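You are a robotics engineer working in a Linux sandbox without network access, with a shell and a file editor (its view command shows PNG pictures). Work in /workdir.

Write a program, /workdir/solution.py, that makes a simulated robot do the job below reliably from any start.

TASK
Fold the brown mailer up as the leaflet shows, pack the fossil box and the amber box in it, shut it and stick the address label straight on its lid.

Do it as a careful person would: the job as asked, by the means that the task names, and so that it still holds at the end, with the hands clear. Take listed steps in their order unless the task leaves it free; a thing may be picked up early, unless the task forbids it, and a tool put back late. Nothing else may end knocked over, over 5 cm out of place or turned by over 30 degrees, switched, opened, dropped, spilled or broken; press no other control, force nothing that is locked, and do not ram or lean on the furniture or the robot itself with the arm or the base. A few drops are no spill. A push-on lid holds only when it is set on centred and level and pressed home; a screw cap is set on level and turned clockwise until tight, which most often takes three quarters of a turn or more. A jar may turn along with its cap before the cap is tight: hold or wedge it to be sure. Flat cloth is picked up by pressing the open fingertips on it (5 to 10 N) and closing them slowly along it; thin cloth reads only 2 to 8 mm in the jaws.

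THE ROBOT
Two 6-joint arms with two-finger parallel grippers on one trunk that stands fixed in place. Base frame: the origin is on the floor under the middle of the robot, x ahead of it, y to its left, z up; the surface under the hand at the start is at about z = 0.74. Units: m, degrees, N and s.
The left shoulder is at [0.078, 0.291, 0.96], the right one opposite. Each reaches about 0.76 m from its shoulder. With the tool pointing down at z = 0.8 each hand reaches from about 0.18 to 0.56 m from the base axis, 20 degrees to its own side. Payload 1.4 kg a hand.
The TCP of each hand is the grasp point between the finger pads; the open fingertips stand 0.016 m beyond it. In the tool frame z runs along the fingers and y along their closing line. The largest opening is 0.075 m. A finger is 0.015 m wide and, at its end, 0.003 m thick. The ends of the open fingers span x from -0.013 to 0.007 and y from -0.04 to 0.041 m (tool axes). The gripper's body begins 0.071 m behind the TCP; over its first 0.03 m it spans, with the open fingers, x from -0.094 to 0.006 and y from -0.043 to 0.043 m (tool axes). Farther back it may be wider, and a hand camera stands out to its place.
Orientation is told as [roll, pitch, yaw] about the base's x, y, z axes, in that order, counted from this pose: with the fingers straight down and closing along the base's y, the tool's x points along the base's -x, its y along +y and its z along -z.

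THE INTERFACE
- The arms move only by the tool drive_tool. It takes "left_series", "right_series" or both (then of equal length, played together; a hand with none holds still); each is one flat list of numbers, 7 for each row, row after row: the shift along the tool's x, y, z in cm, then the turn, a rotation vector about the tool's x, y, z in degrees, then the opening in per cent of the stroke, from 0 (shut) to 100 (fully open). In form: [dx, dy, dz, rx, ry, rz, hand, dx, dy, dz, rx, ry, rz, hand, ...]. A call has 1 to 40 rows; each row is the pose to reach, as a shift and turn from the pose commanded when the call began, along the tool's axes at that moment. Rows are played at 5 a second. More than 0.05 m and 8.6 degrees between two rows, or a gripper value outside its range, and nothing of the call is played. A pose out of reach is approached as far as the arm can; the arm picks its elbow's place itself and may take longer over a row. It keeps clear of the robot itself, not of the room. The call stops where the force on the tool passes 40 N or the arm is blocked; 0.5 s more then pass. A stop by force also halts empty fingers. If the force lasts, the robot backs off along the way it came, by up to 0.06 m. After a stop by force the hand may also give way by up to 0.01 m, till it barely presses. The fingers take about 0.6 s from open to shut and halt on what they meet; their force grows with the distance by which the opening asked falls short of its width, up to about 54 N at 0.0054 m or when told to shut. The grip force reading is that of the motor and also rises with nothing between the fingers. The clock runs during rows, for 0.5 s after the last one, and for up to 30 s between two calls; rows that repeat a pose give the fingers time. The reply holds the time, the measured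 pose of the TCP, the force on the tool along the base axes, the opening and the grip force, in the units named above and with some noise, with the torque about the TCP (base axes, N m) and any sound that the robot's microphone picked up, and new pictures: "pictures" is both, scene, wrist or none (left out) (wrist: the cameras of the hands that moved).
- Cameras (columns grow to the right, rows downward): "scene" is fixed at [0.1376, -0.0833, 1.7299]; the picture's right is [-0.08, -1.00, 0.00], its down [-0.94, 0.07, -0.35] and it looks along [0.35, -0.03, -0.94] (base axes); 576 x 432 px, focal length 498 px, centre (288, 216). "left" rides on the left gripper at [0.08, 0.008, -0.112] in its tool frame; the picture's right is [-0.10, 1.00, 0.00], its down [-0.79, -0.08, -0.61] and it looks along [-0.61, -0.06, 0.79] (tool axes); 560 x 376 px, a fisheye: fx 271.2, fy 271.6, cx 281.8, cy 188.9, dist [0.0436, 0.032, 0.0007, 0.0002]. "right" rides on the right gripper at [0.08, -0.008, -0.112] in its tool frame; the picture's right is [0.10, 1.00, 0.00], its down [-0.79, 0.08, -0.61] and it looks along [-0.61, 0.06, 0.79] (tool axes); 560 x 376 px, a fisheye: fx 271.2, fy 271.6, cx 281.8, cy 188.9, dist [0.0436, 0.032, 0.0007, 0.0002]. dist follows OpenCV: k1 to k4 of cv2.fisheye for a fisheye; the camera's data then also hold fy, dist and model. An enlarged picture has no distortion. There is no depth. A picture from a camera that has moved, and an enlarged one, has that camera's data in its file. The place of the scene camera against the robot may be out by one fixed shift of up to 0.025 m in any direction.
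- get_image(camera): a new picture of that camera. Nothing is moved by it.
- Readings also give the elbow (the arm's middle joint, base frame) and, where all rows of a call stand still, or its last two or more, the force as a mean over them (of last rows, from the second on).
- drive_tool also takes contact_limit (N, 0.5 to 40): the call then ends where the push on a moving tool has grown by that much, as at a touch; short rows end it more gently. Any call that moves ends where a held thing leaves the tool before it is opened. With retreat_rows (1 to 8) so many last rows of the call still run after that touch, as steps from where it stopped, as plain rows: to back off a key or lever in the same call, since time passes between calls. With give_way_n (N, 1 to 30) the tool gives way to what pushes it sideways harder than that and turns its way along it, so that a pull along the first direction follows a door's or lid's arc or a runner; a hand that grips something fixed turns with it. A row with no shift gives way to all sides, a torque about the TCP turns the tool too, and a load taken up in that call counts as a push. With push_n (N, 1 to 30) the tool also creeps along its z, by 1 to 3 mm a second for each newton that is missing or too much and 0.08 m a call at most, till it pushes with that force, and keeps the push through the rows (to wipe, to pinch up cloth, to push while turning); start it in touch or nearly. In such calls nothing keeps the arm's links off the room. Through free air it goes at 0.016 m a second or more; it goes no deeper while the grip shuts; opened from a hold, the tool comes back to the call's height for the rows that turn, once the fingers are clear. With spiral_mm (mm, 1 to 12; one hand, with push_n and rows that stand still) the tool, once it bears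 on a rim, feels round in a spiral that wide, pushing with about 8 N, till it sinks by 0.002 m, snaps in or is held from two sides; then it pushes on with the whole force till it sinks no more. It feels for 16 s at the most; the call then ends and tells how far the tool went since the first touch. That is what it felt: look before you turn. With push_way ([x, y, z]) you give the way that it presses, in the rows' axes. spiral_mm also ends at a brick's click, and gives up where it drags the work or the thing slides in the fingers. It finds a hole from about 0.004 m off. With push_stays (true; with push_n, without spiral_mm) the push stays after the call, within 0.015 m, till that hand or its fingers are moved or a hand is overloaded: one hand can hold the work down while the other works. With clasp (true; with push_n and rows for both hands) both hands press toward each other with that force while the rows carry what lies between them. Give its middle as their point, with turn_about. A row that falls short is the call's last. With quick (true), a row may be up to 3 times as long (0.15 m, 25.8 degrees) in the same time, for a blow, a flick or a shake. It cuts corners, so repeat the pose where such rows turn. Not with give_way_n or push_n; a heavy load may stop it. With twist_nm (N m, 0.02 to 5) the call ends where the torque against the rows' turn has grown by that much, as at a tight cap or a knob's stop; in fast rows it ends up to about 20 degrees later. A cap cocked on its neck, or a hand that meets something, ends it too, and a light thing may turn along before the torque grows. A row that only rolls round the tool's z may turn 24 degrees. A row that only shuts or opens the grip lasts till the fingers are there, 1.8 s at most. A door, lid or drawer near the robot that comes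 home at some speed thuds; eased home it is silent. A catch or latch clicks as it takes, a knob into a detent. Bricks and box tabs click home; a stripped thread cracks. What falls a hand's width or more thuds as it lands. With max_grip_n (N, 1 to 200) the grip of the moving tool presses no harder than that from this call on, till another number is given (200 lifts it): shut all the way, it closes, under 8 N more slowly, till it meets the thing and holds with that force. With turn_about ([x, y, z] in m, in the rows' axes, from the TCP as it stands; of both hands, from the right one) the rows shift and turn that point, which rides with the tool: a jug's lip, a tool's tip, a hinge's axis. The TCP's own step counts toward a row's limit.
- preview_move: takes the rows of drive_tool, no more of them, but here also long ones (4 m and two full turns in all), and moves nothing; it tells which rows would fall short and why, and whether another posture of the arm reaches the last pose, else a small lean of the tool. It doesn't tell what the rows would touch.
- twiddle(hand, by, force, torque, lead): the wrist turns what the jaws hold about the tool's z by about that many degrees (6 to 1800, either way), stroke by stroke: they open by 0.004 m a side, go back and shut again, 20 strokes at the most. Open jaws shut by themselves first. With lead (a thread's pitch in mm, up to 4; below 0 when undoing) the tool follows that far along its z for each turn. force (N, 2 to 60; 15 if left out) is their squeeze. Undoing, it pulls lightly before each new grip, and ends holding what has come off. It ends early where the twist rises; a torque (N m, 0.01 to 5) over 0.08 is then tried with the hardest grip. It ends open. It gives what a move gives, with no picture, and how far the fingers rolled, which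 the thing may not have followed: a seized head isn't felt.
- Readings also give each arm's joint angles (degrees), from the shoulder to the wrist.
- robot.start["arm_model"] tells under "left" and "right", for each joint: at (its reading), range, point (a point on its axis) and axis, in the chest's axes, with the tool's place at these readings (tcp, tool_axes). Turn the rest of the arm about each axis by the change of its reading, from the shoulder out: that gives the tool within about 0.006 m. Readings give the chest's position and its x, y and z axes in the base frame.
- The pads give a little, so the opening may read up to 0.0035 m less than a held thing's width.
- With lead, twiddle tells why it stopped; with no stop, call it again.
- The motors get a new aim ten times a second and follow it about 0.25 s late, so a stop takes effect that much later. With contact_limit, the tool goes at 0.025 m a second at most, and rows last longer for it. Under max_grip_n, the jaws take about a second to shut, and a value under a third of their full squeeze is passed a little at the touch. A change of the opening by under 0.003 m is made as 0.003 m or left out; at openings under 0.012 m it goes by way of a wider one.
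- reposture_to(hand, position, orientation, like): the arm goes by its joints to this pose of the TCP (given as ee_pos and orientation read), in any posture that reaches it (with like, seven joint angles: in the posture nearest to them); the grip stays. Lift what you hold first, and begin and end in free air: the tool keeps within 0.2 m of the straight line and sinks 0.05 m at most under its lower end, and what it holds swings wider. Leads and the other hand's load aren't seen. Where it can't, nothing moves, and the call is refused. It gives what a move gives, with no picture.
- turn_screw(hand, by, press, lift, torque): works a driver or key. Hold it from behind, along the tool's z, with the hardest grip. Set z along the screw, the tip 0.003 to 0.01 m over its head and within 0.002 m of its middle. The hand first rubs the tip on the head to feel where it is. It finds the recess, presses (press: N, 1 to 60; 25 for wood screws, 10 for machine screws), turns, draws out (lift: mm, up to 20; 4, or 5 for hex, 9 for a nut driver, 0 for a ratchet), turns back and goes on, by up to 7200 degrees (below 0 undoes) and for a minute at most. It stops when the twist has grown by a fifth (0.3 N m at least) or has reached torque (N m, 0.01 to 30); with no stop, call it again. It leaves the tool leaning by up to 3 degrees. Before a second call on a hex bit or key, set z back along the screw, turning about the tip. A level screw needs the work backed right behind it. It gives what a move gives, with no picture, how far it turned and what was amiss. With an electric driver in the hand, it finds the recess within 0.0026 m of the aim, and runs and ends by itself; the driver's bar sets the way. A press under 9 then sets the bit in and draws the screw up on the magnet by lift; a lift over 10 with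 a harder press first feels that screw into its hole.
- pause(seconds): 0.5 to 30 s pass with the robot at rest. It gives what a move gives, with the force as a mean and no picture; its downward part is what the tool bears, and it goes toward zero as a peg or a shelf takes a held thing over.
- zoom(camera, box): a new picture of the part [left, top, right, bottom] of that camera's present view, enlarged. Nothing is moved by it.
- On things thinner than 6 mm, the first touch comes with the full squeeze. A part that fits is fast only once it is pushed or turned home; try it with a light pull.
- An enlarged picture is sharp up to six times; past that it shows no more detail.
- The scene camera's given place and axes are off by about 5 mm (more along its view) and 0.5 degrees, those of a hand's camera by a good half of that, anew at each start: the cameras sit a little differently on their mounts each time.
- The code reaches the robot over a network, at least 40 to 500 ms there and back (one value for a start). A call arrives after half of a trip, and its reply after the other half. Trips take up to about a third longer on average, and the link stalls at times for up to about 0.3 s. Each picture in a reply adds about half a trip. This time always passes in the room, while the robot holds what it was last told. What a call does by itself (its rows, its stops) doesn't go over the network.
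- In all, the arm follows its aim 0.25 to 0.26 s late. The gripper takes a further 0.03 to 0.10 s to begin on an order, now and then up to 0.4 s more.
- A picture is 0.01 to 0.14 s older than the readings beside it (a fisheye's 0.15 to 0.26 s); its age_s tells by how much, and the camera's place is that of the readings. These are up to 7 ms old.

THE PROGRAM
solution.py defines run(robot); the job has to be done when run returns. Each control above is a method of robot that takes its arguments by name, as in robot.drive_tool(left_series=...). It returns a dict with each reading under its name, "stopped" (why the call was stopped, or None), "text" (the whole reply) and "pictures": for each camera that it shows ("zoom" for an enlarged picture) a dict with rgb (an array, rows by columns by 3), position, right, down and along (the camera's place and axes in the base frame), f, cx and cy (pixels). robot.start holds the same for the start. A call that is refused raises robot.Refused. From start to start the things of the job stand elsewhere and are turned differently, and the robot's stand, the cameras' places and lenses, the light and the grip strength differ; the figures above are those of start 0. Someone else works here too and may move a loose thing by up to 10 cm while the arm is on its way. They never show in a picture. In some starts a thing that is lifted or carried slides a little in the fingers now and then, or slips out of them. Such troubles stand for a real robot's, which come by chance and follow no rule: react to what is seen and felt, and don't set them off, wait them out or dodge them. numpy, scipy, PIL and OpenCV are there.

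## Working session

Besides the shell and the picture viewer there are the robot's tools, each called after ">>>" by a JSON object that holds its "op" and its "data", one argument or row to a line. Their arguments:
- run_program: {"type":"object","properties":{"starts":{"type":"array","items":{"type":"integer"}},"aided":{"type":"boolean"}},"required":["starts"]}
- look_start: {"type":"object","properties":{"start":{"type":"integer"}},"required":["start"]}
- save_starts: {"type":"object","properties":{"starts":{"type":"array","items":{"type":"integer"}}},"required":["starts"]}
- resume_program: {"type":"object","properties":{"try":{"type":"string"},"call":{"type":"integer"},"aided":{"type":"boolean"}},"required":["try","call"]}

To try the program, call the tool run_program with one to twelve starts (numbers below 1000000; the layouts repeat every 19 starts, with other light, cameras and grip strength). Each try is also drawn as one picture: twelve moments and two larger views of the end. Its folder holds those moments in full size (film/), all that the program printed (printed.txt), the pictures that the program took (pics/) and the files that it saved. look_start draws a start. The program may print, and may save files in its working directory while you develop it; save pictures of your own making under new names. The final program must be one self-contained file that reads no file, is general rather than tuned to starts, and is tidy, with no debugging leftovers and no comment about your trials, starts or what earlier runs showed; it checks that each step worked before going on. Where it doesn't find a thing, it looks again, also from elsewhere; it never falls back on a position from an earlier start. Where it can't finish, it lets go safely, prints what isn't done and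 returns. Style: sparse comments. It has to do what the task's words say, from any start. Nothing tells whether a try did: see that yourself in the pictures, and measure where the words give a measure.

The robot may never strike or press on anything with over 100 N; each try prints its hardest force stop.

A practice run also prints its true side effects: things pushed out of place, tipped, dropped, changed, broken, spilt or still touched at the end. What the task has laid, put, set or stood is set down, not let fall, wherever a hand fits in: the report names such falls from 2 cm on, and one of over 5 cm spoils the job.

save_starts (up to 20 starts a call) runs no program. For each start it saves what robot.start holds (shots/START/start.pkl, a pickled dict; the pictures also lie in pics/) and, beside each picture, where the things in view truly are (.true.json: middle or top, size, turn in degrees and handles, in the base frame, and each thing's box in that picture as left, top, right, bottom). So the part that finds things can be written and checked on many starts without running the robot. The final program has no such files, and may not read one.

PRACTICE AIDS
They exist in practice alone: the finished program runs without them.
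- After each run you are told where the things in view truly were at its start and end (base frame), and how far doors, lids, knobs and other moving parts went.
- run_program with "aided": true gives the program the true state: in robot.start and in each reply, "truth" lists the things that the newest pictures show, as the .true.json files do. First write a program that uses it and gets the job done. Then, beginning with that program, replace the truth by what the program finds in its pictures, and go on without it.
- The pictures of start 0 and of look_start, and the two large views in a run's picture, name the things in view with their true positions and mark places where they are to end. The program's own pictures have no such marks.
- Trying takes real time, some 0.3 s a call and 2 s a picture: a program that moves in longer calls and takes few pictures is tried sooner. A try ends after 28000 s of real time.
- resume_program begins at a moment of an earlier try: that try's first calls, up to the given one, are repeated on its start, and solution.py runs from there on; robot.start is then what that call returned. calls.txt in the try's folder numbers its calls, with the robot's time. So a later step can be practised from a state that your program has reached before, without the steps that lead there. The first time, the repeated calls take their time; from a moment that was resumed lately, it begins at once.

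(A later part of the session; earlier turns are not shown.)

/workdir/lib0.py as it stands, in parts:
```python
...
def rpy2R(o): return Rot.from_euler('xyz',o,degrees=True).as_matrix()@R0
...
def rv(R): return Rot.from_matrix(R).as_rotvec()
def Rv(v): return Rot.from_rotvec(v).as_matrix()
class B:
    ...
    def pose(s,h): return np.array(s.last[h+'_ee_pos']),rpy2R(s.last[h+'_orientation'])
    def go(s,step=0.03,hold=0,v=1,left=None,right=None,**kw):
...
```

>>> {"op": "run_program", "data": {
  "starts": [1],
  "aided": true
}}

```text
start 1: the program ran to its end; ended at 29 s after 25 calls; force stops 0; side effects: none; picture: runs/003_start1/film.png
truly, at the start (base frame, m): brown mailer middle [0.402, 0.004, 0.741], turned -125.0 degrees; fossil box middle [0.434, 0.348, 0.753], turned 109.0 degrees; brown mailer inside top [0.405, 0.002, 0.743], turned -125.0 degrees; amber box middle [0.525, 0.379, 0.753], turned 109.0 degrees; address label middle [0.468, -0.306, 0.815], turned -56.0 degrees; label feeder middle [0.506, -0.281, 0.777], turned -56.0 degrees; brown mailer right inner wall middle [0.298, -0.143, 0.741], turned to 0.0 degrees (shut 90.0, open 0.0); brown mailer right wall top middle [0.317, -0.117, 0.741], turned to 0.0 degrees (shut 90.0, open 0.0); swap tray middle [0.48, 0.363, 0.746], turned 109.0 degrees; brown mailer right back ear middle [0.408, -0.13, 0.741], turned to 0.0 degrees (shut 90.0, open 0.0); brown mailer right lid wing middle [0.482, -0.17, 0.741], turned to 0.0 degrees (shut 90.0, open 0.0); brown mailer right outer wall middle [0.336, -0.09, 0.741], turned to -0.0 degrees (shut 90.0, open 0.0); yellow t-shirt middle [0.656, -0.475, 0.785], its own corners (two of the hem, then the upper outer ends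) [[0.654, -0.538, 0.747], [0.651, -0.486, 0.746], [0.752, -0.419, 0.746], [0.573, -0.524, 0.746]], the middle of its top edge [0.68, -0.422, 0.761], 16% lying open; washing trug middle [0.66, -0.477, 0.775], turned -90.0 degrees; brown mailer right front ear middle [0.274, -0.035, 0.741], turned to -0.0 degrees (shut 90.0, open 0.0)
truly, at the end (base frame, m): brown mailer middle [0.402, 0.004, 0.741], turned -125.0 degrees; fossil box middle [0.434, 0.348, 0.753], turned 109.0 degrees; brown mailer inside top [0.405, 0.002, 0.743], turned -125.0 degrees; amber box middle [0.525, 0.379, 0.753], turned 109.0 degrees; address label middle [0.468, -0.306, 0.815], turned -56.0 degrees; brown mailer right back ear middle [0.408, -0.13, 0.741], turned to 0.0 degrees (shut 90.0, open 0.0); brown mailer right outer wall middle [0.336, -0.09, 0.741], turned to -0.0 degrees (shut 90.0, open 0.0); brown mailer right wall top middle [0.317, -0.117, 0.741], turned to 0.0 degrees (shut 90.0, open 0.0); brown mailer right inner wall middle [0.298, -0.143, 0.741], turned to 0.0 degrees (shut 90.0, open 0.0); brown mailer left front ear middle [0.396, 0.139, 0.741], turned to -0.0 degrees (shut 90.0, open 0.0); brown mailer right lid wing middle [0.482, -0.17, 0.741], turned to 0.0 degrees (shut 90.0, open 0.0); brown mailer right front ear middle [0.274, -0.035, 0.741], turned to -0.0 degrees (shut 90.0, open 0.0); brown mailer back wall middle [0.47, -0.044, 0.741], turned to -0.0 degrees (shut 90.0, open 0.0); brown mailer front wall middle [0.334, 0.052, 0.741], turned to 0.0 degrees (shut 90.0, open 0.0); brown mailer left outer wall middle [0.469, 0.099, 0.741], turned to -0.0 degrees (shut 90.0, open 0.0); brown mailer left wall top middle [0.487, 0.126, 0.741], turned to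 0.0 degrees (shut 90.0, open 0.0)
truly, parts that move: brown mailer right inner wall turns from 90 (shut) to 0 (open) degrees: 0 at the start, 0 to 0 on the way, 0 at the end; brown mailer right wall top turns from 90 (shut) to 0 (open) degrees: 0 at the start, 0 to 0 on the way, 0 at the end; brown mailer right back ear turns from 90 (shut) to 0 (open) degrees: 0 at the start, 0 to 0 on the way, 0 at the end; brown mailer right lid wing turns from 90 (shut) to 0 (open) degrees: 0 at the start, 0 to 0 on the way, 0 at the end; brown mailer right outer wall turns from 90 (shut) to 0 (open) degrees: -0 at the start, -0 to -0 on the way, -0 at the end; brown mailer right front ear turns from 90 (shut) to 0 (open) degrees: -0 at the start, -0 to -0 on the way, -0 at the end; brown mailer left front ear turns from 90 (shut) to 0 (open) degrees: -0 at the start, -0 to -0 on the way, -0 at the end; brown mailer back wall turns from 90 (shut) to 0 (open) degrees: -0 at the start, -0 to -0 on the way, -0 at the end
 70.1, 89.8, 8.9] None
left t 11.5 cmd [0.33 0.2  0.95] err mm [-2.2  1.3  1.2] rot [-0.3  0.   0. ] F [-0.7, 0.5, -0.1] q [17.4, 12.2, 0.0, 97.6, 70.1, 89.7, 17.4] None
left t 12.4 cmd [0.33 0.25 0.95] err mm [ 0.  -2.1 -1.9] rot [-0.1  0.9  0.1] F [1.7, -0.7, 0.8] q [9.3, 11.2, 0.0, 99.7, 69.9, 89.8, 9.4] None
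left t 13.4 cmd [0.38 0.25 0.95] err mm [-1.3 -2.   1.3] rot [-0.3 -0.6  0.1] F [-1.1, 0.8, -1.1] q [8.1, 20.4, 0.0, 86.9, 72.1, 89.8, 8.2] None
left t 14.4 cmd [0.33 0.25 0.95] err mm [0.9 0.5 0.1] rot [-0.1  0.6  0.1] F [3.0, -0.4, 0.1] q [8.8, 11.1, 0.0, 99.3, 70.2, 89.8, 8.9] None
left t 15.4 cmd [0.33 0.2  0.95] err mm [-3.1  1.3  0.6] rot [-0.3  0.2  0. ] F [-1.4, 0.5, -0.2] q [17.5, 12.2, 0.0, 97.8, 70.1, 89.7, 17.5] None
left t 16.3 cmd [0.33 0.25 0.95] err mm [-0.8 -2.7 -1.7] rot [-0.1  0.8  0.1] F [1.7, -0.2, 0.5] q [9.5, 11.1, 0.0, 99.8, 70.0, 89.8, 9.5] None
left t 17.1 cmd [0.33  0.25  0.952] err mm [-1.  -2.5 -2.9] rot [-0.1  0.8  0.1] F [0.4, -1.6, 0.2] q [9.4, 11.0, 0.0, 99.7, 70.1, 89.8, 9.5] None
left t 17.9 cmd [0.33  0.25  0.954] err mm [-1.1 -2.5 -4.8] rot [-0.   0.8  0.1] F [1.2, 0.3, 0.4] q [9.4, 11.0, 0.0, 99.7, 70.1, 89.8, 9.5] None
left t 18.7 cmd [0.33  0.25  0.956] err mm [-2.3 -2.3 -6. ] rot [-0.   1.   0.1] F [0.2, -0.8, -0.2] q [9.4, 10.8, 0.0, 99.7, 70.5, 89.8, 9.5] None
left t 19.4 cmd [0.33  0.25  0.958] err mm [-0.9 -2.3 -5.3] rot [-0.1  0.8  0.1] F [0.7, 0.3, -0.5] q [9.4, 10.8, 0.0, 99.0, 70.9, 89.8, 9.5] None
left t 20.2 cmd [0.33 0.25 0.96] err mm [-1.9 -2.4 -6.2] rot [-0.   0.9  0.1] F [0.7, 0.0, -1.0] q [9.4, 10.7, 0.0, 98.9, 71.2, 89.8, 9.5] None
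left t 21.0 cmd [0.33  0.25  0.962] err mm [-1.4 -2.6 -5.7] rot [-0.   0.8  0.1] F [-0.3, -0.7, -1.2] q [9.4, 10.7, 0.0, 98.4, 71.7, 89.8, 9.5] None
13.858489036560059
left t 24.0 cmd [0.33 0.2  0.9 ] err mm [-3.3 -1.  -0.3] rot [ 0.9 -0.4 -0.6] F [-0.9, -1.5, 0.5] q [-11.2, 40.9, 0.0, 107.5, 78.3, 16.0, -48.2] None
right t 26.8 cmd [ 0.36 -0.12  0.9 ] err mm [ 0.3 -1.   4.2] rot [ 0.2 -0.3 -0.6] F [0.2, 0.5, 0.3] q [34.9, 26.3, 0.0, 89.4, 64.1, 90.0, -34.5] None
left t 28.7 cmd [0.33 0.2  0.9 ] err mm [-2.7 -0.6  0.4] rot [ 0.5 -0.3 -0.8] F [-0.1, -0.6, -0.1] q [-11.2, 41.6, 0.0, 106.8, 79.8, 15.9, -49.6] None
left hand would fall short: row 1 (row 1: the arm would meet the other arm; short by 0.133 m and 0.0 degrees; no clear posture reaches the last pose from here; it does with the tool turned by [-30.0, 0.0, 0.0] degrees about the base axes)
21.031773567199707
```

```bash
cd /workdir; head -c 4500 runs/003_start1/printed.txt; ls runs/003_start1/pics; cat > mont.py <<'E'
import sys,cv2,numpy as np,glob
# mont.py out ncols scale files...
out,nc,sc=sys.argv[1],int(sys.argv[2]),float(sys.argv[3])
fs=sys.argv[4:]
ims=[]
for f in fs:
    im=cv2.imread(f)
    im=cv2.resize(im,None,fx=sc,fy=sc,interpolation=cv2.INTER_AREA if sc<1 else cv2.INTER_CUBIC)
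    cv2.putText(im,f.split('/')[-1][:-4],(3,14),0,.5,(0,255,255),1)
    ims.append(im)
H=max(i.shape[0] for i in ims);W=max(i.shape[1] for i in ims)
nr=-(-len(ims)//nc)
o=np.zeros((H*nr,W*nc,3),np.uint8)
for k,im in enumerate(ims): o[k//nc*H:k//nc*H+im.shape[0],k%nc*W:k%nc*W+im.shape[1]]=im
cv2.imwrite(out,o)
E
python3 mont.py tmp/a.png 3 1 runs/003_start1/pics/0{01,22,23,24}*.png
```

```text
left t 2.6 cmd [0.33 0.25 0.95] err mm [-4.6  0.1  0.9] rot [-0.1  0.4  0.1] F [-1.6, 1.3, -0.6] q [9.0, 9.7, 0.0, 100.8, 69.9, 89.8, 9.1] None
right t 2.6 cmd [ 0.33 -0.15  0.95] err mm [-0.6 -1.7 -0.5] rot [0.2 0.  0. ] F [-2.6, -0.7, -1.4] q [25.2, 16.5, 0.0, 92.5, 70.9, 89.8, 25.2] None
clock: 2.6
left_ee_pos: [0.3254, 0.2501, 0.9509]
left_orientation: [-0.1, 0.4, 0.1]
left_force: [-1.6, 1.3, -0.6]
left_moment: [0.0, 0.0, 0.01]
left_gripper_width: 0.0751
left_gripper_force: 0.0
left_joint angles: [9.0, 9.7, 0.0, 100.8, 69.9, 89.8, 9.1]
left_elbow: [0.1242, 0.2899, 1.2201]
right_ee_pos: [0.3294, -0.1517, 0.9495]
right_orientation: [0.2, 0.0, 0.0]
right_force: [-2.6, -0.7, -1.4]
right_moment: [0.04, -0.03, 0.0]
right_gripper_width: 0.0751
right_gripper_force: 0.0
right_joint angles: [25.2, 16.5, 0.0, 92.5, 70.9, 89.8, 25.2]
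right_elbow: [0.146, -0.2591, 1.2128]
left joints allow a turn about the tool's z of: [130.0, -110.0]
right joints allow a turn about the tool's z of: [90.0, -150.0]
chest position: [-0.0, 0.0, 0.96]
chest axes: [[1.0, 0.0, 0.0], [0.0, 1.0, 0.0], [0.0, 0.0, 1.0]]
{'stopped': None, 'clock': 2.6, 'left_ee_pos': [0.3254, 0.2501, 0.9509], 'left_orientation': [-0.1, 0.4, 0.1], 'left_force': [-1.6, 1.3, -0.6], 'left_moment': [0.0, 0.0, 0.01], 'left_gripper_width': 0.0751, 'left_gripper_force': 0.0, 'left_joint angles': [9.0, 9.7, 0.0, 100.8, 69.9, 89.8, 9.1], 'left_elbow': [0.1242, 0.2899, 1.2201], 'right_ee_pos': [0.3294, -0.1517, 0.9495], 'right_orientation': [0.2, 0.0, 0.0], 'right_force': [-2.6, -0.7, -1.4], 'right_moment': [0.04, -0.03, 0.0], 'right_gripper_width': 0.0751, 'right_gripper_force': 0.0, 'right_joint angles': [25.2, 16.5, 0.0, 92.5, 70.9, 89.8, 25.2], 'right_elbow': [0.146, -0.2591, 1.2128], "left joints allow a turn about the tool's z of": [130.0, -110.0], "right joints allow a turn about the tool's z of": [90.0, -150.0], 'chest position': [-0.0, 0.0, 0.96], 'chest axes': [[1.0, 0.0, 0.0], [0.0, 1.0, 0.0], [0.0, 0.0, 1.0]]}
2.7237863540649414
left t 3.7 cmd [0.33 0.25 0.9 ] err mm [ 0.7 -0.5  4.1] rot [-0.3 -0.6  0.1] F [0.4, -0.3, 1.6] q [9.0, 12.0, 0.0, 108.7, 58.7, 89.8, 9.1] None
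left t 4.7 cmd [0.33 0.25 0.95] err mm [-1.3 -0.1 -6.6] rot [-0.   1.   0.1] F [-0.2, 0.3, -0.4] q [9.0, 11.1, 0.0, 100.9, 68.9, 89.8, 9.1] None
left t 5.6 cmd [0.33 0.25 0.9 ] err mm [ 1.1 -0.7  4.6] rot [-0.3 -0.6  0.1] F [-0.7, 0.2, 0.7] q [9.0, 12.0, 0.0, 108.6, 58.8, 89.8, 9.1] None
left t 6.6 cmd [0.33 0.25 0.95] err mm [-2.2 -0.4 -6.1] rot [-0.1  0.8  0.1] F [0.6, 0.9, -0.8] q [9.0, 10.9, 0.0, 101.1, 68.9, 89.8, 9.1] None
left t 7.6 cmd [0.33 0.25 0.9 ] err mm [ 1.  -0.7  4.8] rot [-0.3 -0.6  0.1] F [-0.2, 0.2, 0.5] q [9.0, 12.0, 0.0, 108.5, 58.8, 89.8, 9.1] None
left t 8.6 cmd [0.33 0.25 0.95] err mm [-1.2 -0.6 -5.7] rot [-0.1  0.9  0.1] F [0.8, -0.2, -1.1] q [9.1, 11.1, 0.0, 100.6, 69.1, 89.8, 9.1] None
left t 9.5 cmd [0.38 0.25 0.95] err mm [-0.4 -3.1  0.8] rot [-0.3 -0.5  0.1] F [-1.5, 0.5, -1.1] q [8.2, 20.7, 0.0, 86.6, 72.2, 89.8, 8.3] None
left t 10.5 cmd [0.33 0.25 0.95] err mm [ 1.6  0.7 -0.3] rot [-0.1  0.6  0.1] F [1.9, 0.9, 0.0] q [8.8, 11.2, 0.0, 99.3, 70.1, 89.8, 8.9] None
left t 11.5 cmd [0.33 0.2  0.95] err mm [-2.2  1.3  1.2] rot [-0.3  0.   0. ] F [-0.7, 0.5, -0.1] q [17.4, 12.2, 0.0, 97.6, 70.1, 89.7, 17.4] None
left t 12.4 cmd [0.33 0.25 0.95] err mm [ 0.  -2.1 -1.9] rot [-0.1  0.9  0.1] F [1.7, -0.7, 0.8] q [9.3, 11.2, 0.0, 99.7, 69.9, 89.8, 9.4] None
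left t 13.4 cmd [0.38 0.25 0.95] err mm [-1.3 -2.   1.3] rot [-0.3 -0.6  0.1] F [-1.1, 0.8, -1.1] q [8.1, 20.4, 0.0, 86.9, 72.1, 89.8, 8.2] None
left t 14.4 cmd [0.33 0.25 0.95] err mm [0.9 0.5 0.1] rot [-0.1  0.6  0.1] F [3.0, -0.4, 0.1] q [8.8, 11.1, 0.0, 99.3, 70.2, 89.8, 8.9] None
left t 15.4 cmd [0.33 0.2  0.95] err mm [-3.1  1.3  0.6] rot [-0.3  0.2  0. ] F [-1.4, 0.5, -0.2] q [17.5, 12.2, 0.0, 97.8, 70.1, 89.7, 17.5] None
left t 16.3 cmd [0.33 0.25 0.95] err mm [-0.8 -2.7 -1.7] rot [-0.1  0.8  0.1] F [1.7, -0.2, 0.5] q [9.5, 11.1, 0.0, 99.8, 70.0, 89.8, 9.5] None
left t 17.1 cmd [0.33  0.25  0.952] err mm [-1.  -2.5 -2.9] rot [-0.1  0.8  0.1] F [0.4, -1.6, 0.2] q [9.4, 11.0, 0.0, 99.7, 70.1, 89.8, 9.5] None
left t 17.9 cmd [0.33  0.25  0.954] err mm [-1.1 -2.5 -4.8] rot [-0.   0.8  0.1] F [1.2, 0.3, 0.4] q [9.4, 11.0, 0.0, 99.7, 70.1, 89.8, 9.5] None
left t 18.7 cmd [0.33  0.25  0.956] err mm [-2.3 -2.3 -6. ] rot [-0.   1.   0.1] F [0.2, -0.8, -0.2] q [9.4, 10.8, 0.0, 99.7, 70.5, 89.8, 9.5] None
left t 19.4 cmd [0.33  0.2000_left.json
000_left.png
000_right.json
000_right.png
000_scene.json
000_scene.png
001_left.json
001_left.png
001_right.json
001_right.png
001_scene.json
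001_scene.png
025_left.json
025_left.png
025_scene.json
025_scene.png
026_right.json
026_right.png
026_scene.json
026_scene.png
027_left.json
027_left.png
027_scene.json
027_scene.png[ WARN:0@0.058] global loadsave.cpp:275 findDecoder imread_('runs/003_start1/pics/022*.png'): can't open/read file: check file path/integrity
Traceback (most recent call last):
  File "/workdir/mont.py", line 8, in <module>
    im=cv2.resize(im,None,fx=sc,fy=sc,interpolation=cv2.INTER_AREA if sc<1 else cv2.INTER_CUBIC)
cv2.error: OpenCV(4.12.0) /io/opencv/modules/imgproc/src/resize.cpp:4208: error: (-215:Assertion failed) !ssize.empty() in function 'resize'
```

View /workdir/tmp/a.png

```text
The path /workdir/tmp/a.png does not exist. Please provide a valid path.
```

```bash
cd /workdir; python3 mont.py tmp/a.png 3 1 runs/003_start1/pics/0{01,25,26,27}*.png
```

```text
(no output)
```

View /workdir/tmp/a.png

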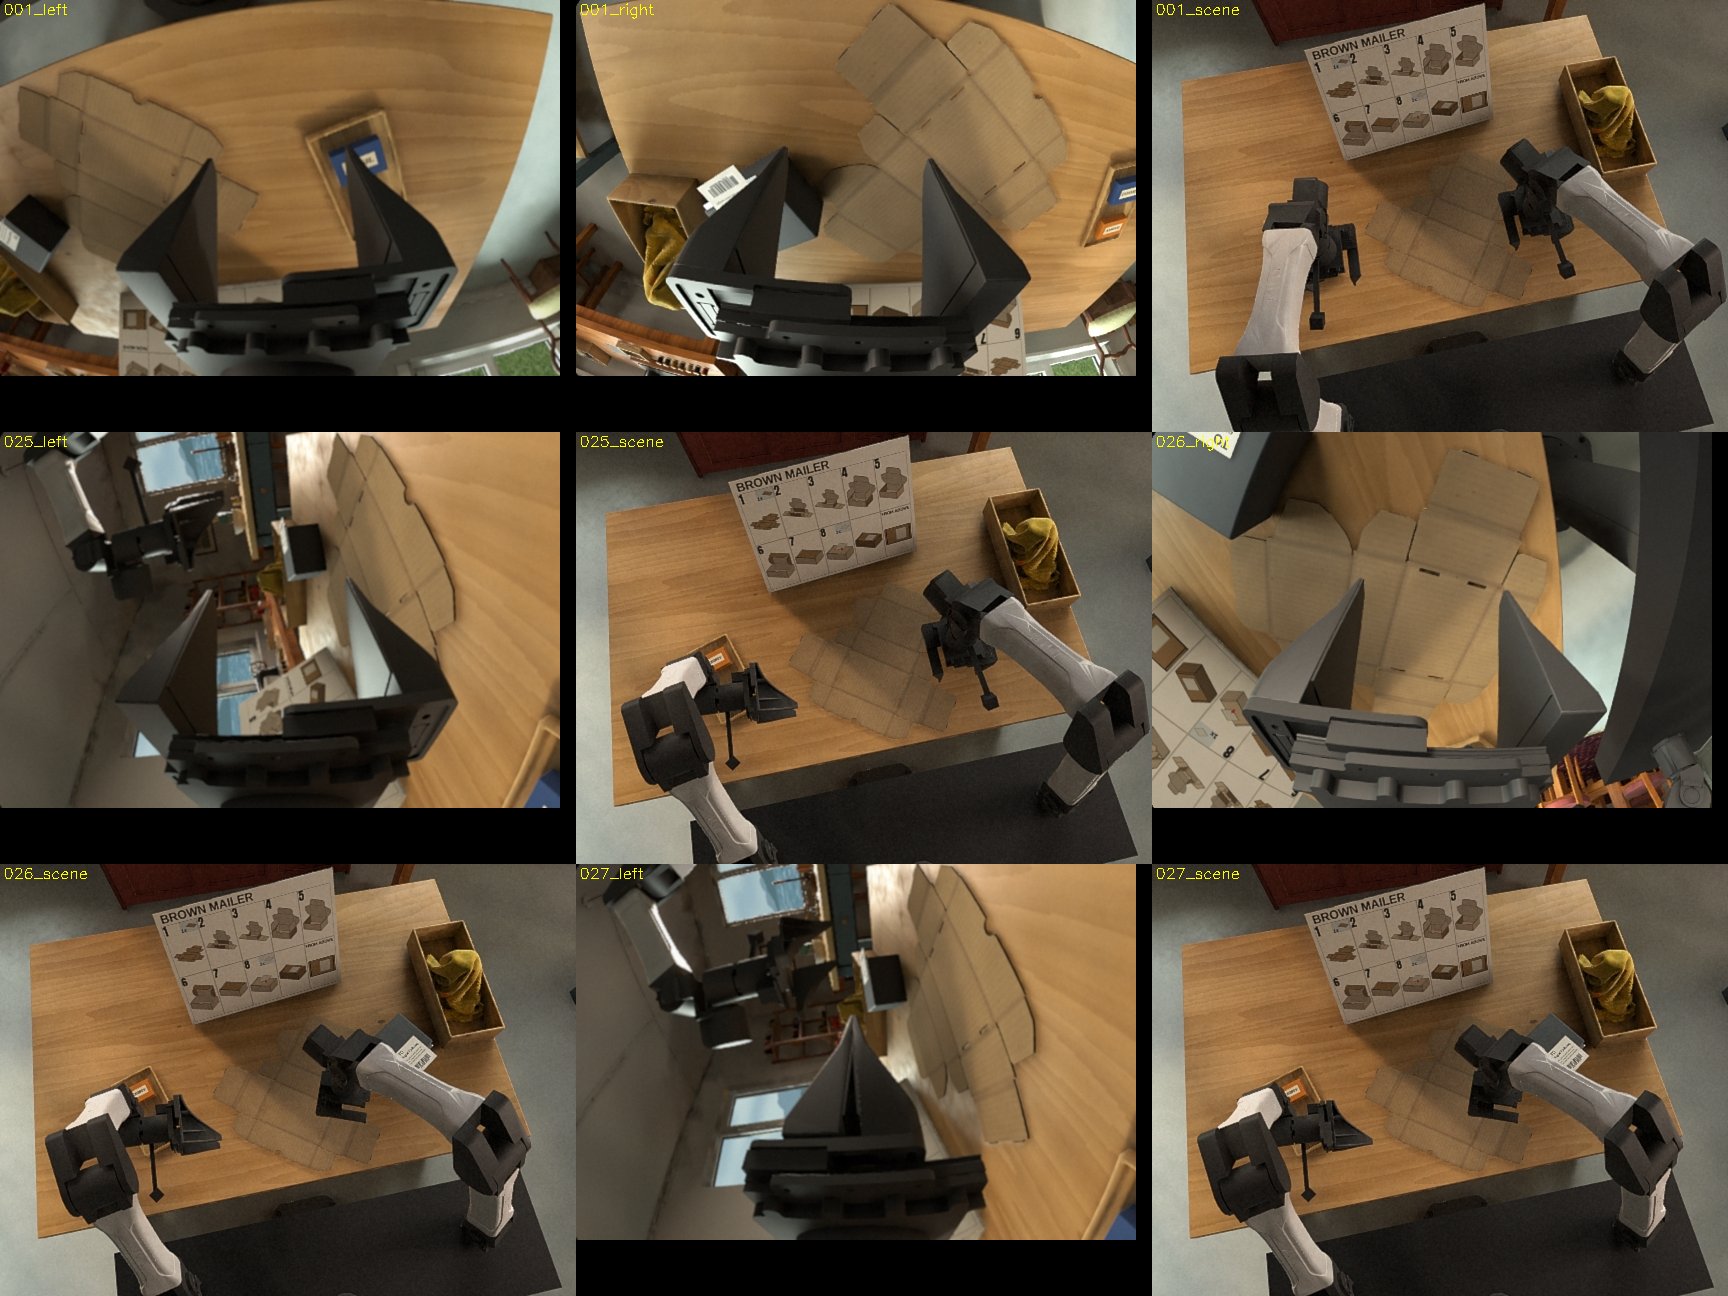

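```bash
cd /workdir; cat lib0.py > solution.py; cat >> solution.py <<'E'
import pickle
def proj(c,P):
    d=np.array(P)-c['position']; z=d@c['along']
    return np.array([c['cx']+c['f']*(d@c['right'])/z,c['cy']+c['f']*(d@c['down'])/z])
def run(robot):
    b=B(robot); sc=robot.start['pictures']['scene']; out={}
    def zoom(P,w):
        u=proj(sc,P); return robot.zoom(camera='scene',box=[float(u[0]-w/2),float(u[1]-w*3/8),float(u[0]+w/2),float(u[1]+w*3/8)])['pictures']['zoom']
    a=np.radians(-35);R=np.array([[np.cos(a),-np.sin(a),0],[np.sin(a),np.cos(a),0],[0,0,1]])
    out['blank']=[zoom(np.array([.402,.004,.743])+R@[x,y,0],96) for x,y in[(0,0),(-.05,.13),(-.05,-.13),(.06,.13),(.06,-.13),(.2,.06),(.2,-.06),(-.08,0),(.1,0)]]
    out['g']=[]
    for k,(roll,g) in enumerate([(0,100),(90,100),(90,0)]):
        Rr=rpy2R([-80,0,0])@Rv([0,0,np.radians(roll)])
        b.go(left=([.33,.15,1.0],Rr,g),hold=3)
        p,Rm=b.pose('left')
        out['g'].append((p,Rm,zoom(p-Rm[:,2]*.06,150),zoom(p-Rm[:,2]*.01,90)))
        robot.zoom(camera='left',box=[190,110,370,245])
    pickle.dump(out,open('cal.pkl','wb'))
E
```

```text
(no output)
```

>>> {"op": "run_program", "data": {
  "starts": [1]
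}}

```text
start 1: the program crashed; ended at 2 s after 11 calls; force stops 0; side effects: none; picture: runs/004_start1/film.png
truly, at the start (base frame, m): brown mailer middle [0.402, 0.004, 0.741], turned -125.0 degrees; fossil box middle [0.434, 0.348, 0.753], turned 109.0 degrees; brown mailer inside top [0.405, 0.002, 0.743], turned -125.0 degrees; amber box middle [0.525, 0.379, 0.753], turned 109.0 degrees; address label middle [0.468, -0.306, 0.815], turned -56.0 degrees; label feeder middle [0.506, -0.281, 0.777], turned -56.0 degrees; brown mailer right inner wall middle [0.298, -0.143, 0.741], turned to 0.0 degrees (shut 90.0, open 0.0); brown mailer right wall top middle [0.317, -0.117, 0.741], turned to 0.0 degrees (shut 90.0, open 0.0); swap tray middle [0.48, 0.363, 0.746], turned 109.0 degrees; brown mailer right back ear middle [0.408, -0.13, 0.741], turned to 0.0 degrees (shut 90.0, open 0.0); brown mailer right lid wing middle [0.482, -0.17, 0.741], turned to 0.0 degrees (shut 90.0, open 0.0); brown mailer right outer wall middle [0.336, -0.09, 0.741], turned to -0.0 degrees (shut 90.0, open 0.0); yellow t-shirt middle [0.656, -0.475, 0.785], its own corners (two of the hem, then the upper outer ends) [[0.654, -0.538, 0.747], [0.651, -0.486, 0.746], [0.752, -0.419, 0.746], [0.573, -0.524, 0.746]], the middle of its top edge [0.68, -0.422, 0.761], 16% lying open; washing trug middle [0.66, -0.477, 0.775], turned -90.0 degrees; brown mailer right front ear middle [0.274, -0.035, 0.741], turned to -0.0 degrees (shut 90.0, open 0.0)
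truly, at the end (base frame, m): brown mailer middle [0.402, 0.004, 0.741], turned -125.0 degrees; fossil box middle [0.434, 0.348, 0.753], turned 109.0 degrees; brown mailer inside top [0.405, 0.002, 0.743], turned -125.0 degrees; amber box middle [0.525, 0.379, 0.753], turned 109.0 degrees; address label middle [0.468, -0.306, 0.815], turned -56.0 degrees; label feeder middle [0.506, -0.281, 0.777], turned -56.0 degrees; brown mailer right inner wall middle [0.298, -0.143, 0.741], turned to 0.0 degrees (shut 90.0, open 0.0); swap tray middle [0.48, 0.363, 0.746], turned 109.0 degrees; brown mailer right wall top middle [0.317, -0.117, 0.741], turned to 0.0 degrees (shut 90.0, open 0.0); brown mailer right back ear middle [0.408, -0.13, 0.741], turned to 0.0 degrees (shut 90.0, open 0.0); brown mailer right lid wing middle [0.482, -0.17, 0.741], turned to 0.0 degrees (shut 90.0, open 0.0); brown mailer right outer wall middle [0.336, -0.09, 0.741], turned to -0.0 degrees (shut 90.0, open 0.0); yellow t-shirt middle [0.656, -0.475, 0.785], its own corners (two of the hem, then the upper outer ends) [[0.654, -0.538, 0.747], [0.651, -0.486, 0.746], [0.752, -0.419, 0.746], [0.573, -0.524, 0.746]], the middle of its top edge [0.68, -0.422, 0.761], 16% lying open; brown mailer left front ear middle [0.396, 0.139, 0.741], turned to -0.0 degrees (shut 90.0, open 0.0); washing trug middle [0.66, -0.477, 0.775], turned -90.0 degrees; brown mailer right front ear middle [0.274, -0.035, 0.741], turned to -0.0 degrees (shut 90.0, open 0.0)
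truly, parts that move: brown mailer right inner wall turns from 90 (shut) to 0 (open) degrees: 0 at the start, 0 to 0 on the way, 0 at the end; brown mailer right wall top turns from 90 (shut) to 0 (open) degrees: 0 at the start, 0 to 0 on the way, 0 at the end; brown mailer right back ear turns from 90 (shut) to 0 (open) degrees: 0 at the start, 0 to 0 on the way, 0 at the end; brown mailer right lid wing turns from 90 (shut) to 0 (open) degrees: 0 at the start, 0 to 0 on the way, 0 at the end; brown mailer right outer wall turns from 90 (shut) to 0 (open) degrees: -0 at the start, -0 to -0 on the way, -0 at the end; brown mailer right front ear turns from 90 (shut) to 0 (open) degrees: -0 at the start, -0 to -0 on the way, -0 at the end; brown mailer left front ear turns from 90 (shut) to 0 (open) degrees: -0 at the start, -0 to -0 on the way, -0 at the end
left t 2.2 cmd [0.33 0.15 1.  ] err mm [-80.7 288.7   5.6] rot [68.4 -0.4  0.2] F [-0.7, 0.7, -0.3] q [-36.5, 5.7, 0.0, 93.6, 87.4, 80.5, -37.2] None
Traceback (most recent call last):
  File "solution.py", line 46, in run
    out['g'].append((p,Rm,zoom(p-Rm[:,2]*.06,150),zoom(p-Rm[:,2]*.01,90)))
                          ~~~~^^^^^^^^^^^^^^^^^^^
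  File "solution.py", line 38, in zoom
    u=proj(sc,P); return robot.zoom(camera='scene',box=[float(u[0]-w/2),float(u[1]-w*3/8),float(u[0]+w/2),float(u[1]+w*3/8)])['pictures']['zoom']
                         ~~~~~~~~~~^^^^^^^^^^^^^^^^^^^^^^^^^^^^^^^^^^^^^^^^^^^^^^^^^^^^^^^^^^^^^^^^^^^^^^^^^^^^^^^^^^^^^^^^^^
Refused: -23.399596764185986 is not a number from 0 to 576
```

```bash
cd /workdir; cat > kin.py <<'E'
import numpy as np, pickle
from lib0 import *
class Kin:
    def __init__(s,m,chest=(0,0,.96)):
        k=[0,1,3,4,5,6]
        s.at=np.radians(m['at'])[k]; s.lim=np.radians(m['range'])[k]
        s.pt=np.array(m['point'])[k]+chest; s.ax=np.array(m['axis'])[k]; s.ax/=np.linalg.norm(s.ax,axis=1)[:,None]
        s.p=np.array(m['tcp'])+chest; U,_,V=np.linalg.svd(np.array(m['tool_axes']).T); s.R=U@V
    def fk(s,q,full=False):
        R=np.eye(3);t=np.zeros(3);P=[];A=[]
        Rs=Rot.from_rotvec(s.ax*(q-s.at)[:,None]).as_matrix()
        for i in range(6):
            P.append(R@s.pt[i]+t);A.append(R@s.ax[i])
            t=t+R@(s.pt[i]-Rs[i]@s.pt[i]);R=R@Rs[i]
        p=R@s.p+t;R=R@s.R
        if not full: return p,R
        P=np.array(P);A=np.array(A)
        return p,R,np.vstack([np.cross(A,p-P).T,A.T]),P
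    def ik(s,p,R,q=None):
        q=s.at.copy() if q is None else q.copy()
        for it in range(60):
            p0,R0_,J,_=s.fk(q,True)
            e=np.r_[p-p0,rv(R@R0_.T)*.2];J[3:]*=.2
            if np.abs(e).max()<1e-5:break
            d=np.linalg.solve(J.T@J+1e-5*np.eye(6),J.T@e); q+=d*min(1,.4/np.abs(d).max())
        return q,np.linalg.norm(e),np.degrees(np.minimum(q-s.lim[:,0],s.lim[:,1]-q))
if __name__=='__main__':
    s=pickle.load(open('shots/0/start.pkl','rb'))
    K=Kin(s['arm_model']['left'])
    print(K.fk(np.radians([-11.2,41.6,106.8,79.8,15.9,-49.6]))[0], np.array([.33,.2,.9])+np.array([-2.7,-.6,.4])/1000)
    for x in(.2,.3,.4,.5):
      for y in (.1,-.1):
        for o in([0,0,0],[0,-45,0],[0,45,0],[-45,0,0],[45,0,0],[0,0,90],[0,0,-90]):
            q,e,m=K.ik(np.array([x,y,.76]),rpy2R(o)); print(x,y,o,np.degrees(q).round(),round(e,4),m.min().round())
E
python3 kin.py
cat lib0.py > solution.py; cat >> solution.py <<'E'
import pickle
def proj(c,P):
    d=np.array(P)-c['position']; z=d@c['along']
    return np.array([c['cx']+c['f']*(d@c['right'])/z,c['cy']+c['f']*(d@c['down'])/z])
def run(robot):
    b=B(robot); sc=robot.start['pictures']['scene']; out={}
    def zoom(P,w):
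        u=proj(sc,P); return robot.zoom(camera='scene',box=[float(u[0]-w/2),float(u[1]-w*3/8),float(u[0]+w/2),float(u[1]+w*3/8)])['pictures']['zoom']
    a=np.radians(-35);R=np.array([[np.cos(a),-np.sin(a),0],[np.sin(a),np.cos(a),0],[0,0,1]])
    out['blank']=[zoom(np.array([.402,.004,.743])+R@[x,y,0],96) for x,y in[(0,0),(-.05,.13),(-.05,-.13),(.06,.13),(.06,-.13),(.2,.06),(.2,-.06),(-.08,0),(.1,0)]]
    out['g']=[]
    b.go(left=([.33,.25,.92],rpy2R([0,0,0]),100))
    for k,(roll,g) in enumerate([(0,100),(90,100),(90,0)]):
        Rr=rpy2R([0,-85,-45])@Rv([0,0,np.radians(roll-90)])
        r=b.go(left=([.40,.0,.92],Rr,g),hold=3); print(r['text'][:300])
        p,Rm=b.pose('left')
        out['g'].append((p,Rm,zoom(p-Rm[:,2]*.08,150),zoom(p-Rm[:,2]*.01,90)))
        robot.zoom(camera='left',box=[190,110,370,245])
    pickle.dump(out,open('cal.pkl','wb'))
E
```

```text
[0.3273 0.1992 0.9002] [0.3273 0.1994 0.9004]
0.2 0.1 [0, 0, 0] [ 47.  23. 135.  23.  90.  47.] 0.0 40.0
0.2 0.1 [0, -45, 0] [ 75.  16. 155.  -6. 133.  69.] 0.0 20.0
0.2 0.1 [0, 45, 0] [35. 57. 98. 64. 66. 26.] 0.0 24.0
0.2 0.1 [-45, 0, 0] [ 24.  27. 159. -28.  50.  32.] 0.0 16.0
0.2 0.1 [45, 0, 0] [ 60.  55.  93.  72. 111.  68.] 0.0 16.0
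0.2 0.1 [0, 0, 90] [ 48.  13. 150.  17.  90. 138.] 0.0 -20.0
0.2 0.1 [0, 0, -90] [ 60.  24. 132.  24.  90. -30.] 0.0 43.0
0.2 -0.1 [0, 0, 0] [65. 50. 84. 46. 90. 65.] 0.0 42.0
0.2 -0.1 [0, -45, 0] [ 82.  44. 101.  27. 134.  79.] 0.0 39.0
0.2 -0.1 [0, 45, 0] [54. 89. 26. 95. 55. 44.] 0.0 -7.0
0.2 -0.1 [-45, 0, 0] [ 57.  39. 131. -30.  67.  65.] 0.0 44.0
0.2 -0.1 [45, 0, 0] [ 70. 102.  -5. 126. 104.  76.] 0.0632 -38.0
0.2 -0.1 [0, 0, 90] [ 69.  40. 104.  36.  90. 159.] 0.0 -41.0
0.2 -0.1 [0, 0, -90] [ 73.  56.  74.  51.  90. -17.] 0.0 37.0
0.3 0.1 [0, 0, 0] [ 35.  34. 114.  31.  90.  35.] 0.0 57.0
0.3 0.1 [0, -45, 0] [ 52.  22. 150. -23. 124.  43.] 0.0 25.0
0.3 0.1 [0, 45, 0] [27. 73. 63. 86. 71. 20.] 0.0 2.0
0.3 0.1 [-45, 0, 0] [ 16.  35. 134.  -4.  47.  22.] 0.0 41.0
0.3 0.1 [45, 0, 0] [ 48.  65.  72.  80. 118.  58.] 0.0 8.0
0.3 0.1 [0, 0, 90] [ 33.  25. 131.  24.  90. 123.] 0.0 -5.0
0.3 0.1 [0, 0, -90] [ 45.  33. 116.  31.  90. -45.] 0.0 57.0
0.3 -0.1 [0, 0, 0] [55. 62. 61. 57. 90. 55.] 0.0 31.0
0.3 -0.1 [0, -45, 0] [ 69.  46.  98.  16. 131.  62.] 0.0 47.0
0.3 -0.1 [0, 45, 0] [ 46.  91.  23. 101.  59.  36.] 0.0681 -13.0
0.3 -0.1 [-45, 0, 0] [ 45.  46. 112. -13.  60.  55.] 0.0 58.0
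0.3 -0.1 [45, 0, 0] [ 61.  86.  28. 107. 110.  69.] 0.103 -19.0
0.3 -0.1 [0, 0, 90] [ 56.  48.  88.  44.  90. 146.] 0.0 -28.0
0.3 -0.1 [0, 0, -90] [ 62.  66.  53.  61.  90. -28.] 0.0 27.0
0.4 0.1 [0, 0, 0] [28. 49. 87. 44. 90. 28.] 0.0 44.0
0.4 0.1 [0, -45, 0] [ 38.  31. 134. -23. 116.  29.] 0.0 41.0
0.4 0.1 [0, 45, 0] [ 22.  91.  24. 107.  74.  16.] 0.0473 -19.0
0.4 0.1 [-45, 0, 0] [ 12.  47. 106.  15.  46.  17.] 0.0 44.0
0.4 0.1 [45, 0, 0] [ 40.  95.   8. 109. 123.  49.] 0.0021 -21.0
0.4 0.1 [0, 0, 90] [ 25.  39. 106.  35.  90. 115.] 0.0 3.0
0.4 0.1 [0, 0, -90] [ 36.  46.  92.  42.  90. -54.] 0.0 46.0
0.4 -0.1 [0, 0, 0] [46. 79. 28. 73. 90. 46.] 0.0206 15.0
0.4 -0.1 [0, -45, 0] [ 58.  53.  85.  13. 127.  48.] 0.0 51.0
0.4 -0.1 [0, 45, 0] [ 39.  94.  13. 105.  62.  33.] 0.1307 -17.0
0.4 -0.1 [-45, 0, 0] [36. 58. 85.  6. 55. 46.] 0.0 53.0
0.4 -0.1 [45, 0, 0] [ 54.  91.  13. 106. 115.  60.] 0.1373 -18.0
0.4 -0.1 [0, 0, 90] [ 46.  62.  60.  57.  90. 136.] 0.0 -18.0
0.4 -0.1 [0, 0, -90] [ 53.  82.  21.  77.  90. -37.] 0.028 11.0
0.5 0.1 [0, 0, 0] [22. 74. 37. 69. 90. 22.] 0.0 19.0
0.5 0.1 [0, -45, 0] [ 30.  42. 112. -15. 110.  22.] 0.0 63.0
0.5 0.1 [0, 45, 0] [ 18.  94.  13. 111.  76.  15.] 0.1311 -23.0
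0.5 0.1 [-45, 0, 0] [10. 65. 68. 38. 46. 14.] 0.0 44.0
0.5 0.1 [45, 0, 0] [ 33.  90.  17. 101. 126.  42.] 0.0816 -13.0
0.5 0.1 [0, 0, 90] [ 20.  56.  73.  51.  90. 110.] 0.0 8.0
0.5 0.1 [0, 0, -90] [ 29.  66.  54.  60.  90. -61.] 0.0 28.0
0.5 -0.1 [0, 0, 0] [40. 86. 13. 77. 90. 40.] 0.0839 11.0
0.5 -0.1 [0, -45, 0] [ 49.  66.  61.  20. 122.  39.] 0.0 52.0
0.5 -0.1 [0, 45, 0] [ 34.  97.   6. 113.  67.  27.] 0.2213 -25.0
0.5 -0.1 [-45, 0, 0] [30. 81. 35. 37. 52. 40.] 0.0 33.0
0.5 -0.1 [45, 0, 0] [ 47.  94.   7. 112. 119.  55.] 0.2128 -24.0
0.5 -0.1 [0, 0, 90] [ 39.  94.  -3.  89.  90. 129.] 0.0309 -11.0
0.5 -0.1 [0, 0, -90] [ 45.  88.  11.  81.  90. -45.] 0.0918 7.0
```

>>> {"op": "run_program", "data": {
  "starts": [1],
  "aided": true
}}

```text
start 1: the program ran to its end; ended at 14 s after 22 calls; force stops 0; side effects: none; picture: runs/005_start1/film.png
truly, at the start (base frame, m): brown mailer middle [0.402, 0.004, 0.741], turned -125.0 degrees; fossil box middle [0.434, 0.348, 0.753], turned 109.0 degrees; brown mailer inside top [0.405, 0.002, 0.743], turned -125.0 degrees; amber box middle [0.525, 0.379, 0.753], turned 109.0 degrees; address label middle [0.468, -0.306, 0.815], turned -56.0 degrees; label feeder middle [0.506, -0.281, 0.777], turned -56.0 degrees; brown mailer right inner wall middle [0.298, -0.143, 0.741], turned to 0.0 degrees (shut 90.0, open 0.0); brown mailer right wall top middle [0.317, -0.117, 0.741], turned to 0.0 degrees (shut 90.0, open 0.0); swap tray middle [0.48, 0.363, 0.746], turned 109.0 degrees; brown mailer right back ear middle [0.408, -0.13, 0.741], turned to 0.0 degrees (shut 90.0, open 0.0); brown mailer right lid wing middle [0.482, -0.17, 0.741], turned to 0.0 degrees (shut 90.0, open 0.0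); brown mailer right outer wall middle [0.336, -0.09, 0.741], turned to -0.0 degrees (shut 90.0, open 0.0); yellow t-shirt middle [0.656, -0.475, 0.785], its own corners (two of the hem, then the upper outer ends) [[0.654, -0.538, 0.747], [0.651, -0.486, 0.746], [0.752, -0.419, 0.746], [0.573, -0.524, 0.746]], the middle of its top edge [0.68, -0.422, 0.761], 16% lying open; washing trug middle [0.66, -0.477, 0.775], turned -90.0 degrees; brown mailer right front ear middle [0.274, -0.035, 0.741], turned to -0.0 degrees (shut 90.0, open 0.0)
truly, at the end (base frame, m): brown mailer middle [0.402, 0.004, 0.741], turned -125.0 degrees; fossil box middle [0.434, 0.348, 0.753], turned 109.0 degrees; brown mailer inside top [0.405, 0.002, 0.743], turned -125.0 degrees; amber box middle [0.525, 0.379, 0.753], turned 109.0 degrees; address label middle [0.468, -0.306, 0.815], turned -56.0 degrees; brown mailer back wall middle [0.47, -0.044, 0.741], turned to -0.0 degrees (shut 90.0, open 0.0); brown mailer front wall middle [0.334, 0.052, 0.741], turned to 0.0 degrees (shut 90.0, open 0.0); brown mailer left outer wall middle [0.469, 0.099, 0.741], turned to -0.0 degrees (shut 90.0, open 0.0); brown mailer right outer wall middle [0.336, -0.09, 0.741], turned to -0.0 degrees (shut 90.0, open 0.0); brown mailer left back ear middle [0.53, 0.044, 0.741], turned to 0.0 degrees (shut 90.0, open 0.0); brown mailer left front ear middle [0.396, 0.139, 0.741], turned to -0.0 degrees (shut 90.0, open 0.0); brown mailer right back ear middle [0.408, -0.13, 0.741], turned to 0.0 degrees (shut 90.0, open 0.0); brown mailer left wall top middle [0.487, 0.126, 0.741], turned to 0.0 degrees (shut 90.0, open 0.0); brown mailer right front ear middle [0.274, -0.035, 0.741], turned to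 -0.0 degrees (shut 90.0, open 0.0); brown mailer right wall top middle [0.317, -0.117, 0.741], turned to 0.0 degrees (shut 90.0, open 0.0); brown mailer lid middle [0.537, -0.091, 0.741], turned to -0.0 degrees (shut 90.0, open 0.0)
truly, parts that move: brown mailer right inner wall turns from 90 (shut) to 0 (open) degrees: 0 at the start, 0 to 0 on the way, 0 at the end; brown mailer right wall top turns from 90 (shut) to 0 (open) degrees: 0 at the start, 0 to 0 on the way, 0 at the end; brown mailer right back ear turns from 90 (shut) to 0 (open) degrees: 0 at the start, 0 to 0 on the way, 0 at the end; brown mailer right lid wing turns from 90 (shut) to 0 (open) degrees: 0 at the start, 0 to 0 on the way, 0 at the end; brown mailer right outer wall turns from 90 (shut) to 0 (open) degrees: -0 at the start, -0 to -0 on the way, -0 at the end; brown mailer right front ear turns from 90 (shut) to 0 (open) degrees: -0 at the start, -0 to -0 on the way, -0 at the end; brown mailer left front ear turns from 90 (shut) to 0 (open) degrees: -0 at the start, -0 to -0 on the way, -0 at the end; brown mailer front wall turns from 90 (shut) to 0 (open) degrees: 0 at the start, 0 to 0 on the way, 0 at the end
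left t 3.6 cmd [0.33 0.25 0.92] err mm [-4.8  0.3  0.6] rot [-0.1  0.3  0.1] F [-1.9, 1.4, -0.7] q [9.0, 10.7, 0.0, 106.5, 63.0, 89.8, 9.1] None
left t 7.5 cmd [0.4  0.   0.92] err mm [-1.6  1.8  0.7] rot [ 0.6 -0.  -0.2] F [-0.3, 0.3, 0.0] q [30.7, 30.6, 0.0, 148.1, -83.1, 75.6, 88.2] None
clock: 7.5
left_ee_pos: [0.3984, 0.0018, 0.9207]
left_orientation: [-84.6, -0.4, 44.8]
left_force: [-0.3, 0.3, 0.0]
left_mean force: [-0.59, 0.42, 1.14]
left_moment: [0.04, 0.02, 0.0]
left_gripper_width: 0.0751
left_gripper_force: 0.1
left_joint angles: [30.7, 30.6, 0.0, 148.1, -83.1, 75.6, 88.2]
le
left t 11.6 cmd [0.4  0.   0.92] err mm [ 1.2 -0.5 -2.6] rot [-0.   0.4 -0.1] F [1.5, -1.4, -1.2] q [39.2, 19.3, 0.0, 147.9, -71.9, 84.1, -0.2] None
clock: 11.6
left_ee_pos: [0.4012, -0.0005, 0.9174]
left_orientation: [-3.7, -84.7, -41.4]
left_force: [1.5, -1.4, -1.2]
left_mean force: [0.95, -0.26, -0.87]
left_moment: [-0.06, 0.01, -0.04]
left_gripper_width: 0.0751
left_gripper_force: 0.1
left_joint angles: [39.2, 19.3, 0.0, 147.9, -71.9, 84.1, 
left t 13.7 cmd [0.4  0.   0.92] err mm [ 0.8  0.  -2.8] rot [-0.   0.4 -0.1] F [0.6, 0.4, -0.9] q [39.2, 19.3, 0.0, 148.1, -72.2, 84.1, -0.2] None
clock: 13.7
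left_ee_pos: [0.4008, 0.0, 0.9172]
left_orientation: [-3.7, -84.7, -41.4]
left_force: [0.6, 0.4, -0.9]
left_mean force: [0.56, -0.51, -0.36]
left_moment: [-0.03, 0.01, 0.0]
left_gripper_width: 0.0
left_gripper_force: 34.9
left_joint angles: [39.2, 19.3, 0.0, 148.1, -72.2, 84.1, -0.2]
lef
```

```bash
cd /workdir; ls runs/005_start1 runs/005_start1/pics | head -50; cat > tmp/rect.py <<'E'
import pickle,cv2,numpy as np,glob
f=glob.glob('runs/005_start1/**/cal.pkl',recursive=True)[0]
out=pickle.load(open(f,'rb'))
def rect(c,O,U,V,u0,u1,v0,v1,s,grid=.01):
    u,v=np.meshgrid(np.arange(u0,u1,s),np.arange(v0,v1,s))
    P=O+u[...,None]*U+v[...,None]*V-c['position']
    z=P@c['along']
    im=cv2.remap(c['rgb'],(c['cx']-.5+c['f']*(P@c['right'])/z).astype('f4'),(c['cy']-.5+c['f']*(P@c['down'])/z).astype('f4'),cv2.INTER_LINEAR)[:,:,::-1].copy()
    im=(255*(im/255.)**.5).astype('u1')
    if grid:
      for g in np.arange(np.ceil(u0/grid),u1/grid):
        x=int((g*grid-u0)/s);im[::4,x]=(0,255,0) if g%5==0 else (255,255,0)
        if g%2==0:cv2.putText(im,str(int(round(g*grid*1000))),(x,12),0,.4,(0,0,255),1)
      for g in np.arange(np.ceil(v0/grid),v1/grid):
        y=int((g*grid-v0)/s);im[min(y,len(im)-1),::4]=(0,255,0) if g%5==0 else (255,255,0)
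        if g%2==0:cv2.putText(im,str(int(round(g*grid*1000))),(0,y),0,.4,(0,0,255),1)
    return im
if __name__=='__main__':
    ims=[]
    for k,(p,R,z1,z2) in enumerate(out['g']):
        ims.append(rect(z1,p,R[:,0] if k==0 else R[:,1],R[:,2],-.12,.11,-.2,.03,.0004))
    a=np.hstack(ims)
    b=np.hstack([cv2.resize((255*(g[3]['rgb'][:,:,::-1]/255.)**.5).astype('u1'),(a.shape[1]//3,432)) for g in out['g']])
    cv2.imwrite('tmp/a.png',np.vstack([a,b]))
E
python3 tmp/rect.py
```

```text
runs/005_start1:
cal.pkl
calls.txt
film
film.png
pics
printed.txt
solution.py

runs/005_start1/pics:
000_left.json
000_left.png
000_right.json
000_right.png
000_scene.json
000_scene.png
001_zoom.json
001_zoom.png
002_zoom.json
002_zoom.png
003_zoom.json
003_zoom.png
004_zoom.json
004_zoom.png
005_zoom.json
005_zoom.png
006_zoom.json
006_zoom.png
007_zoom.json
007_zoom.png
008_zoom.json
008_zoom.png
009_zoom.json
009_zoom.png
013_zoom.json
013_zoom.png
014_zoom.json
014_zoom.png
015_zoom.json
015_zoom.png
017_zoom.json
017_zoom.png
018_zoom.json
018_zoom.png
019_zoom.json
019_zoom.png
022_zoom.json
022_zoom.png
023_zoom.json
023_zoom.png
```

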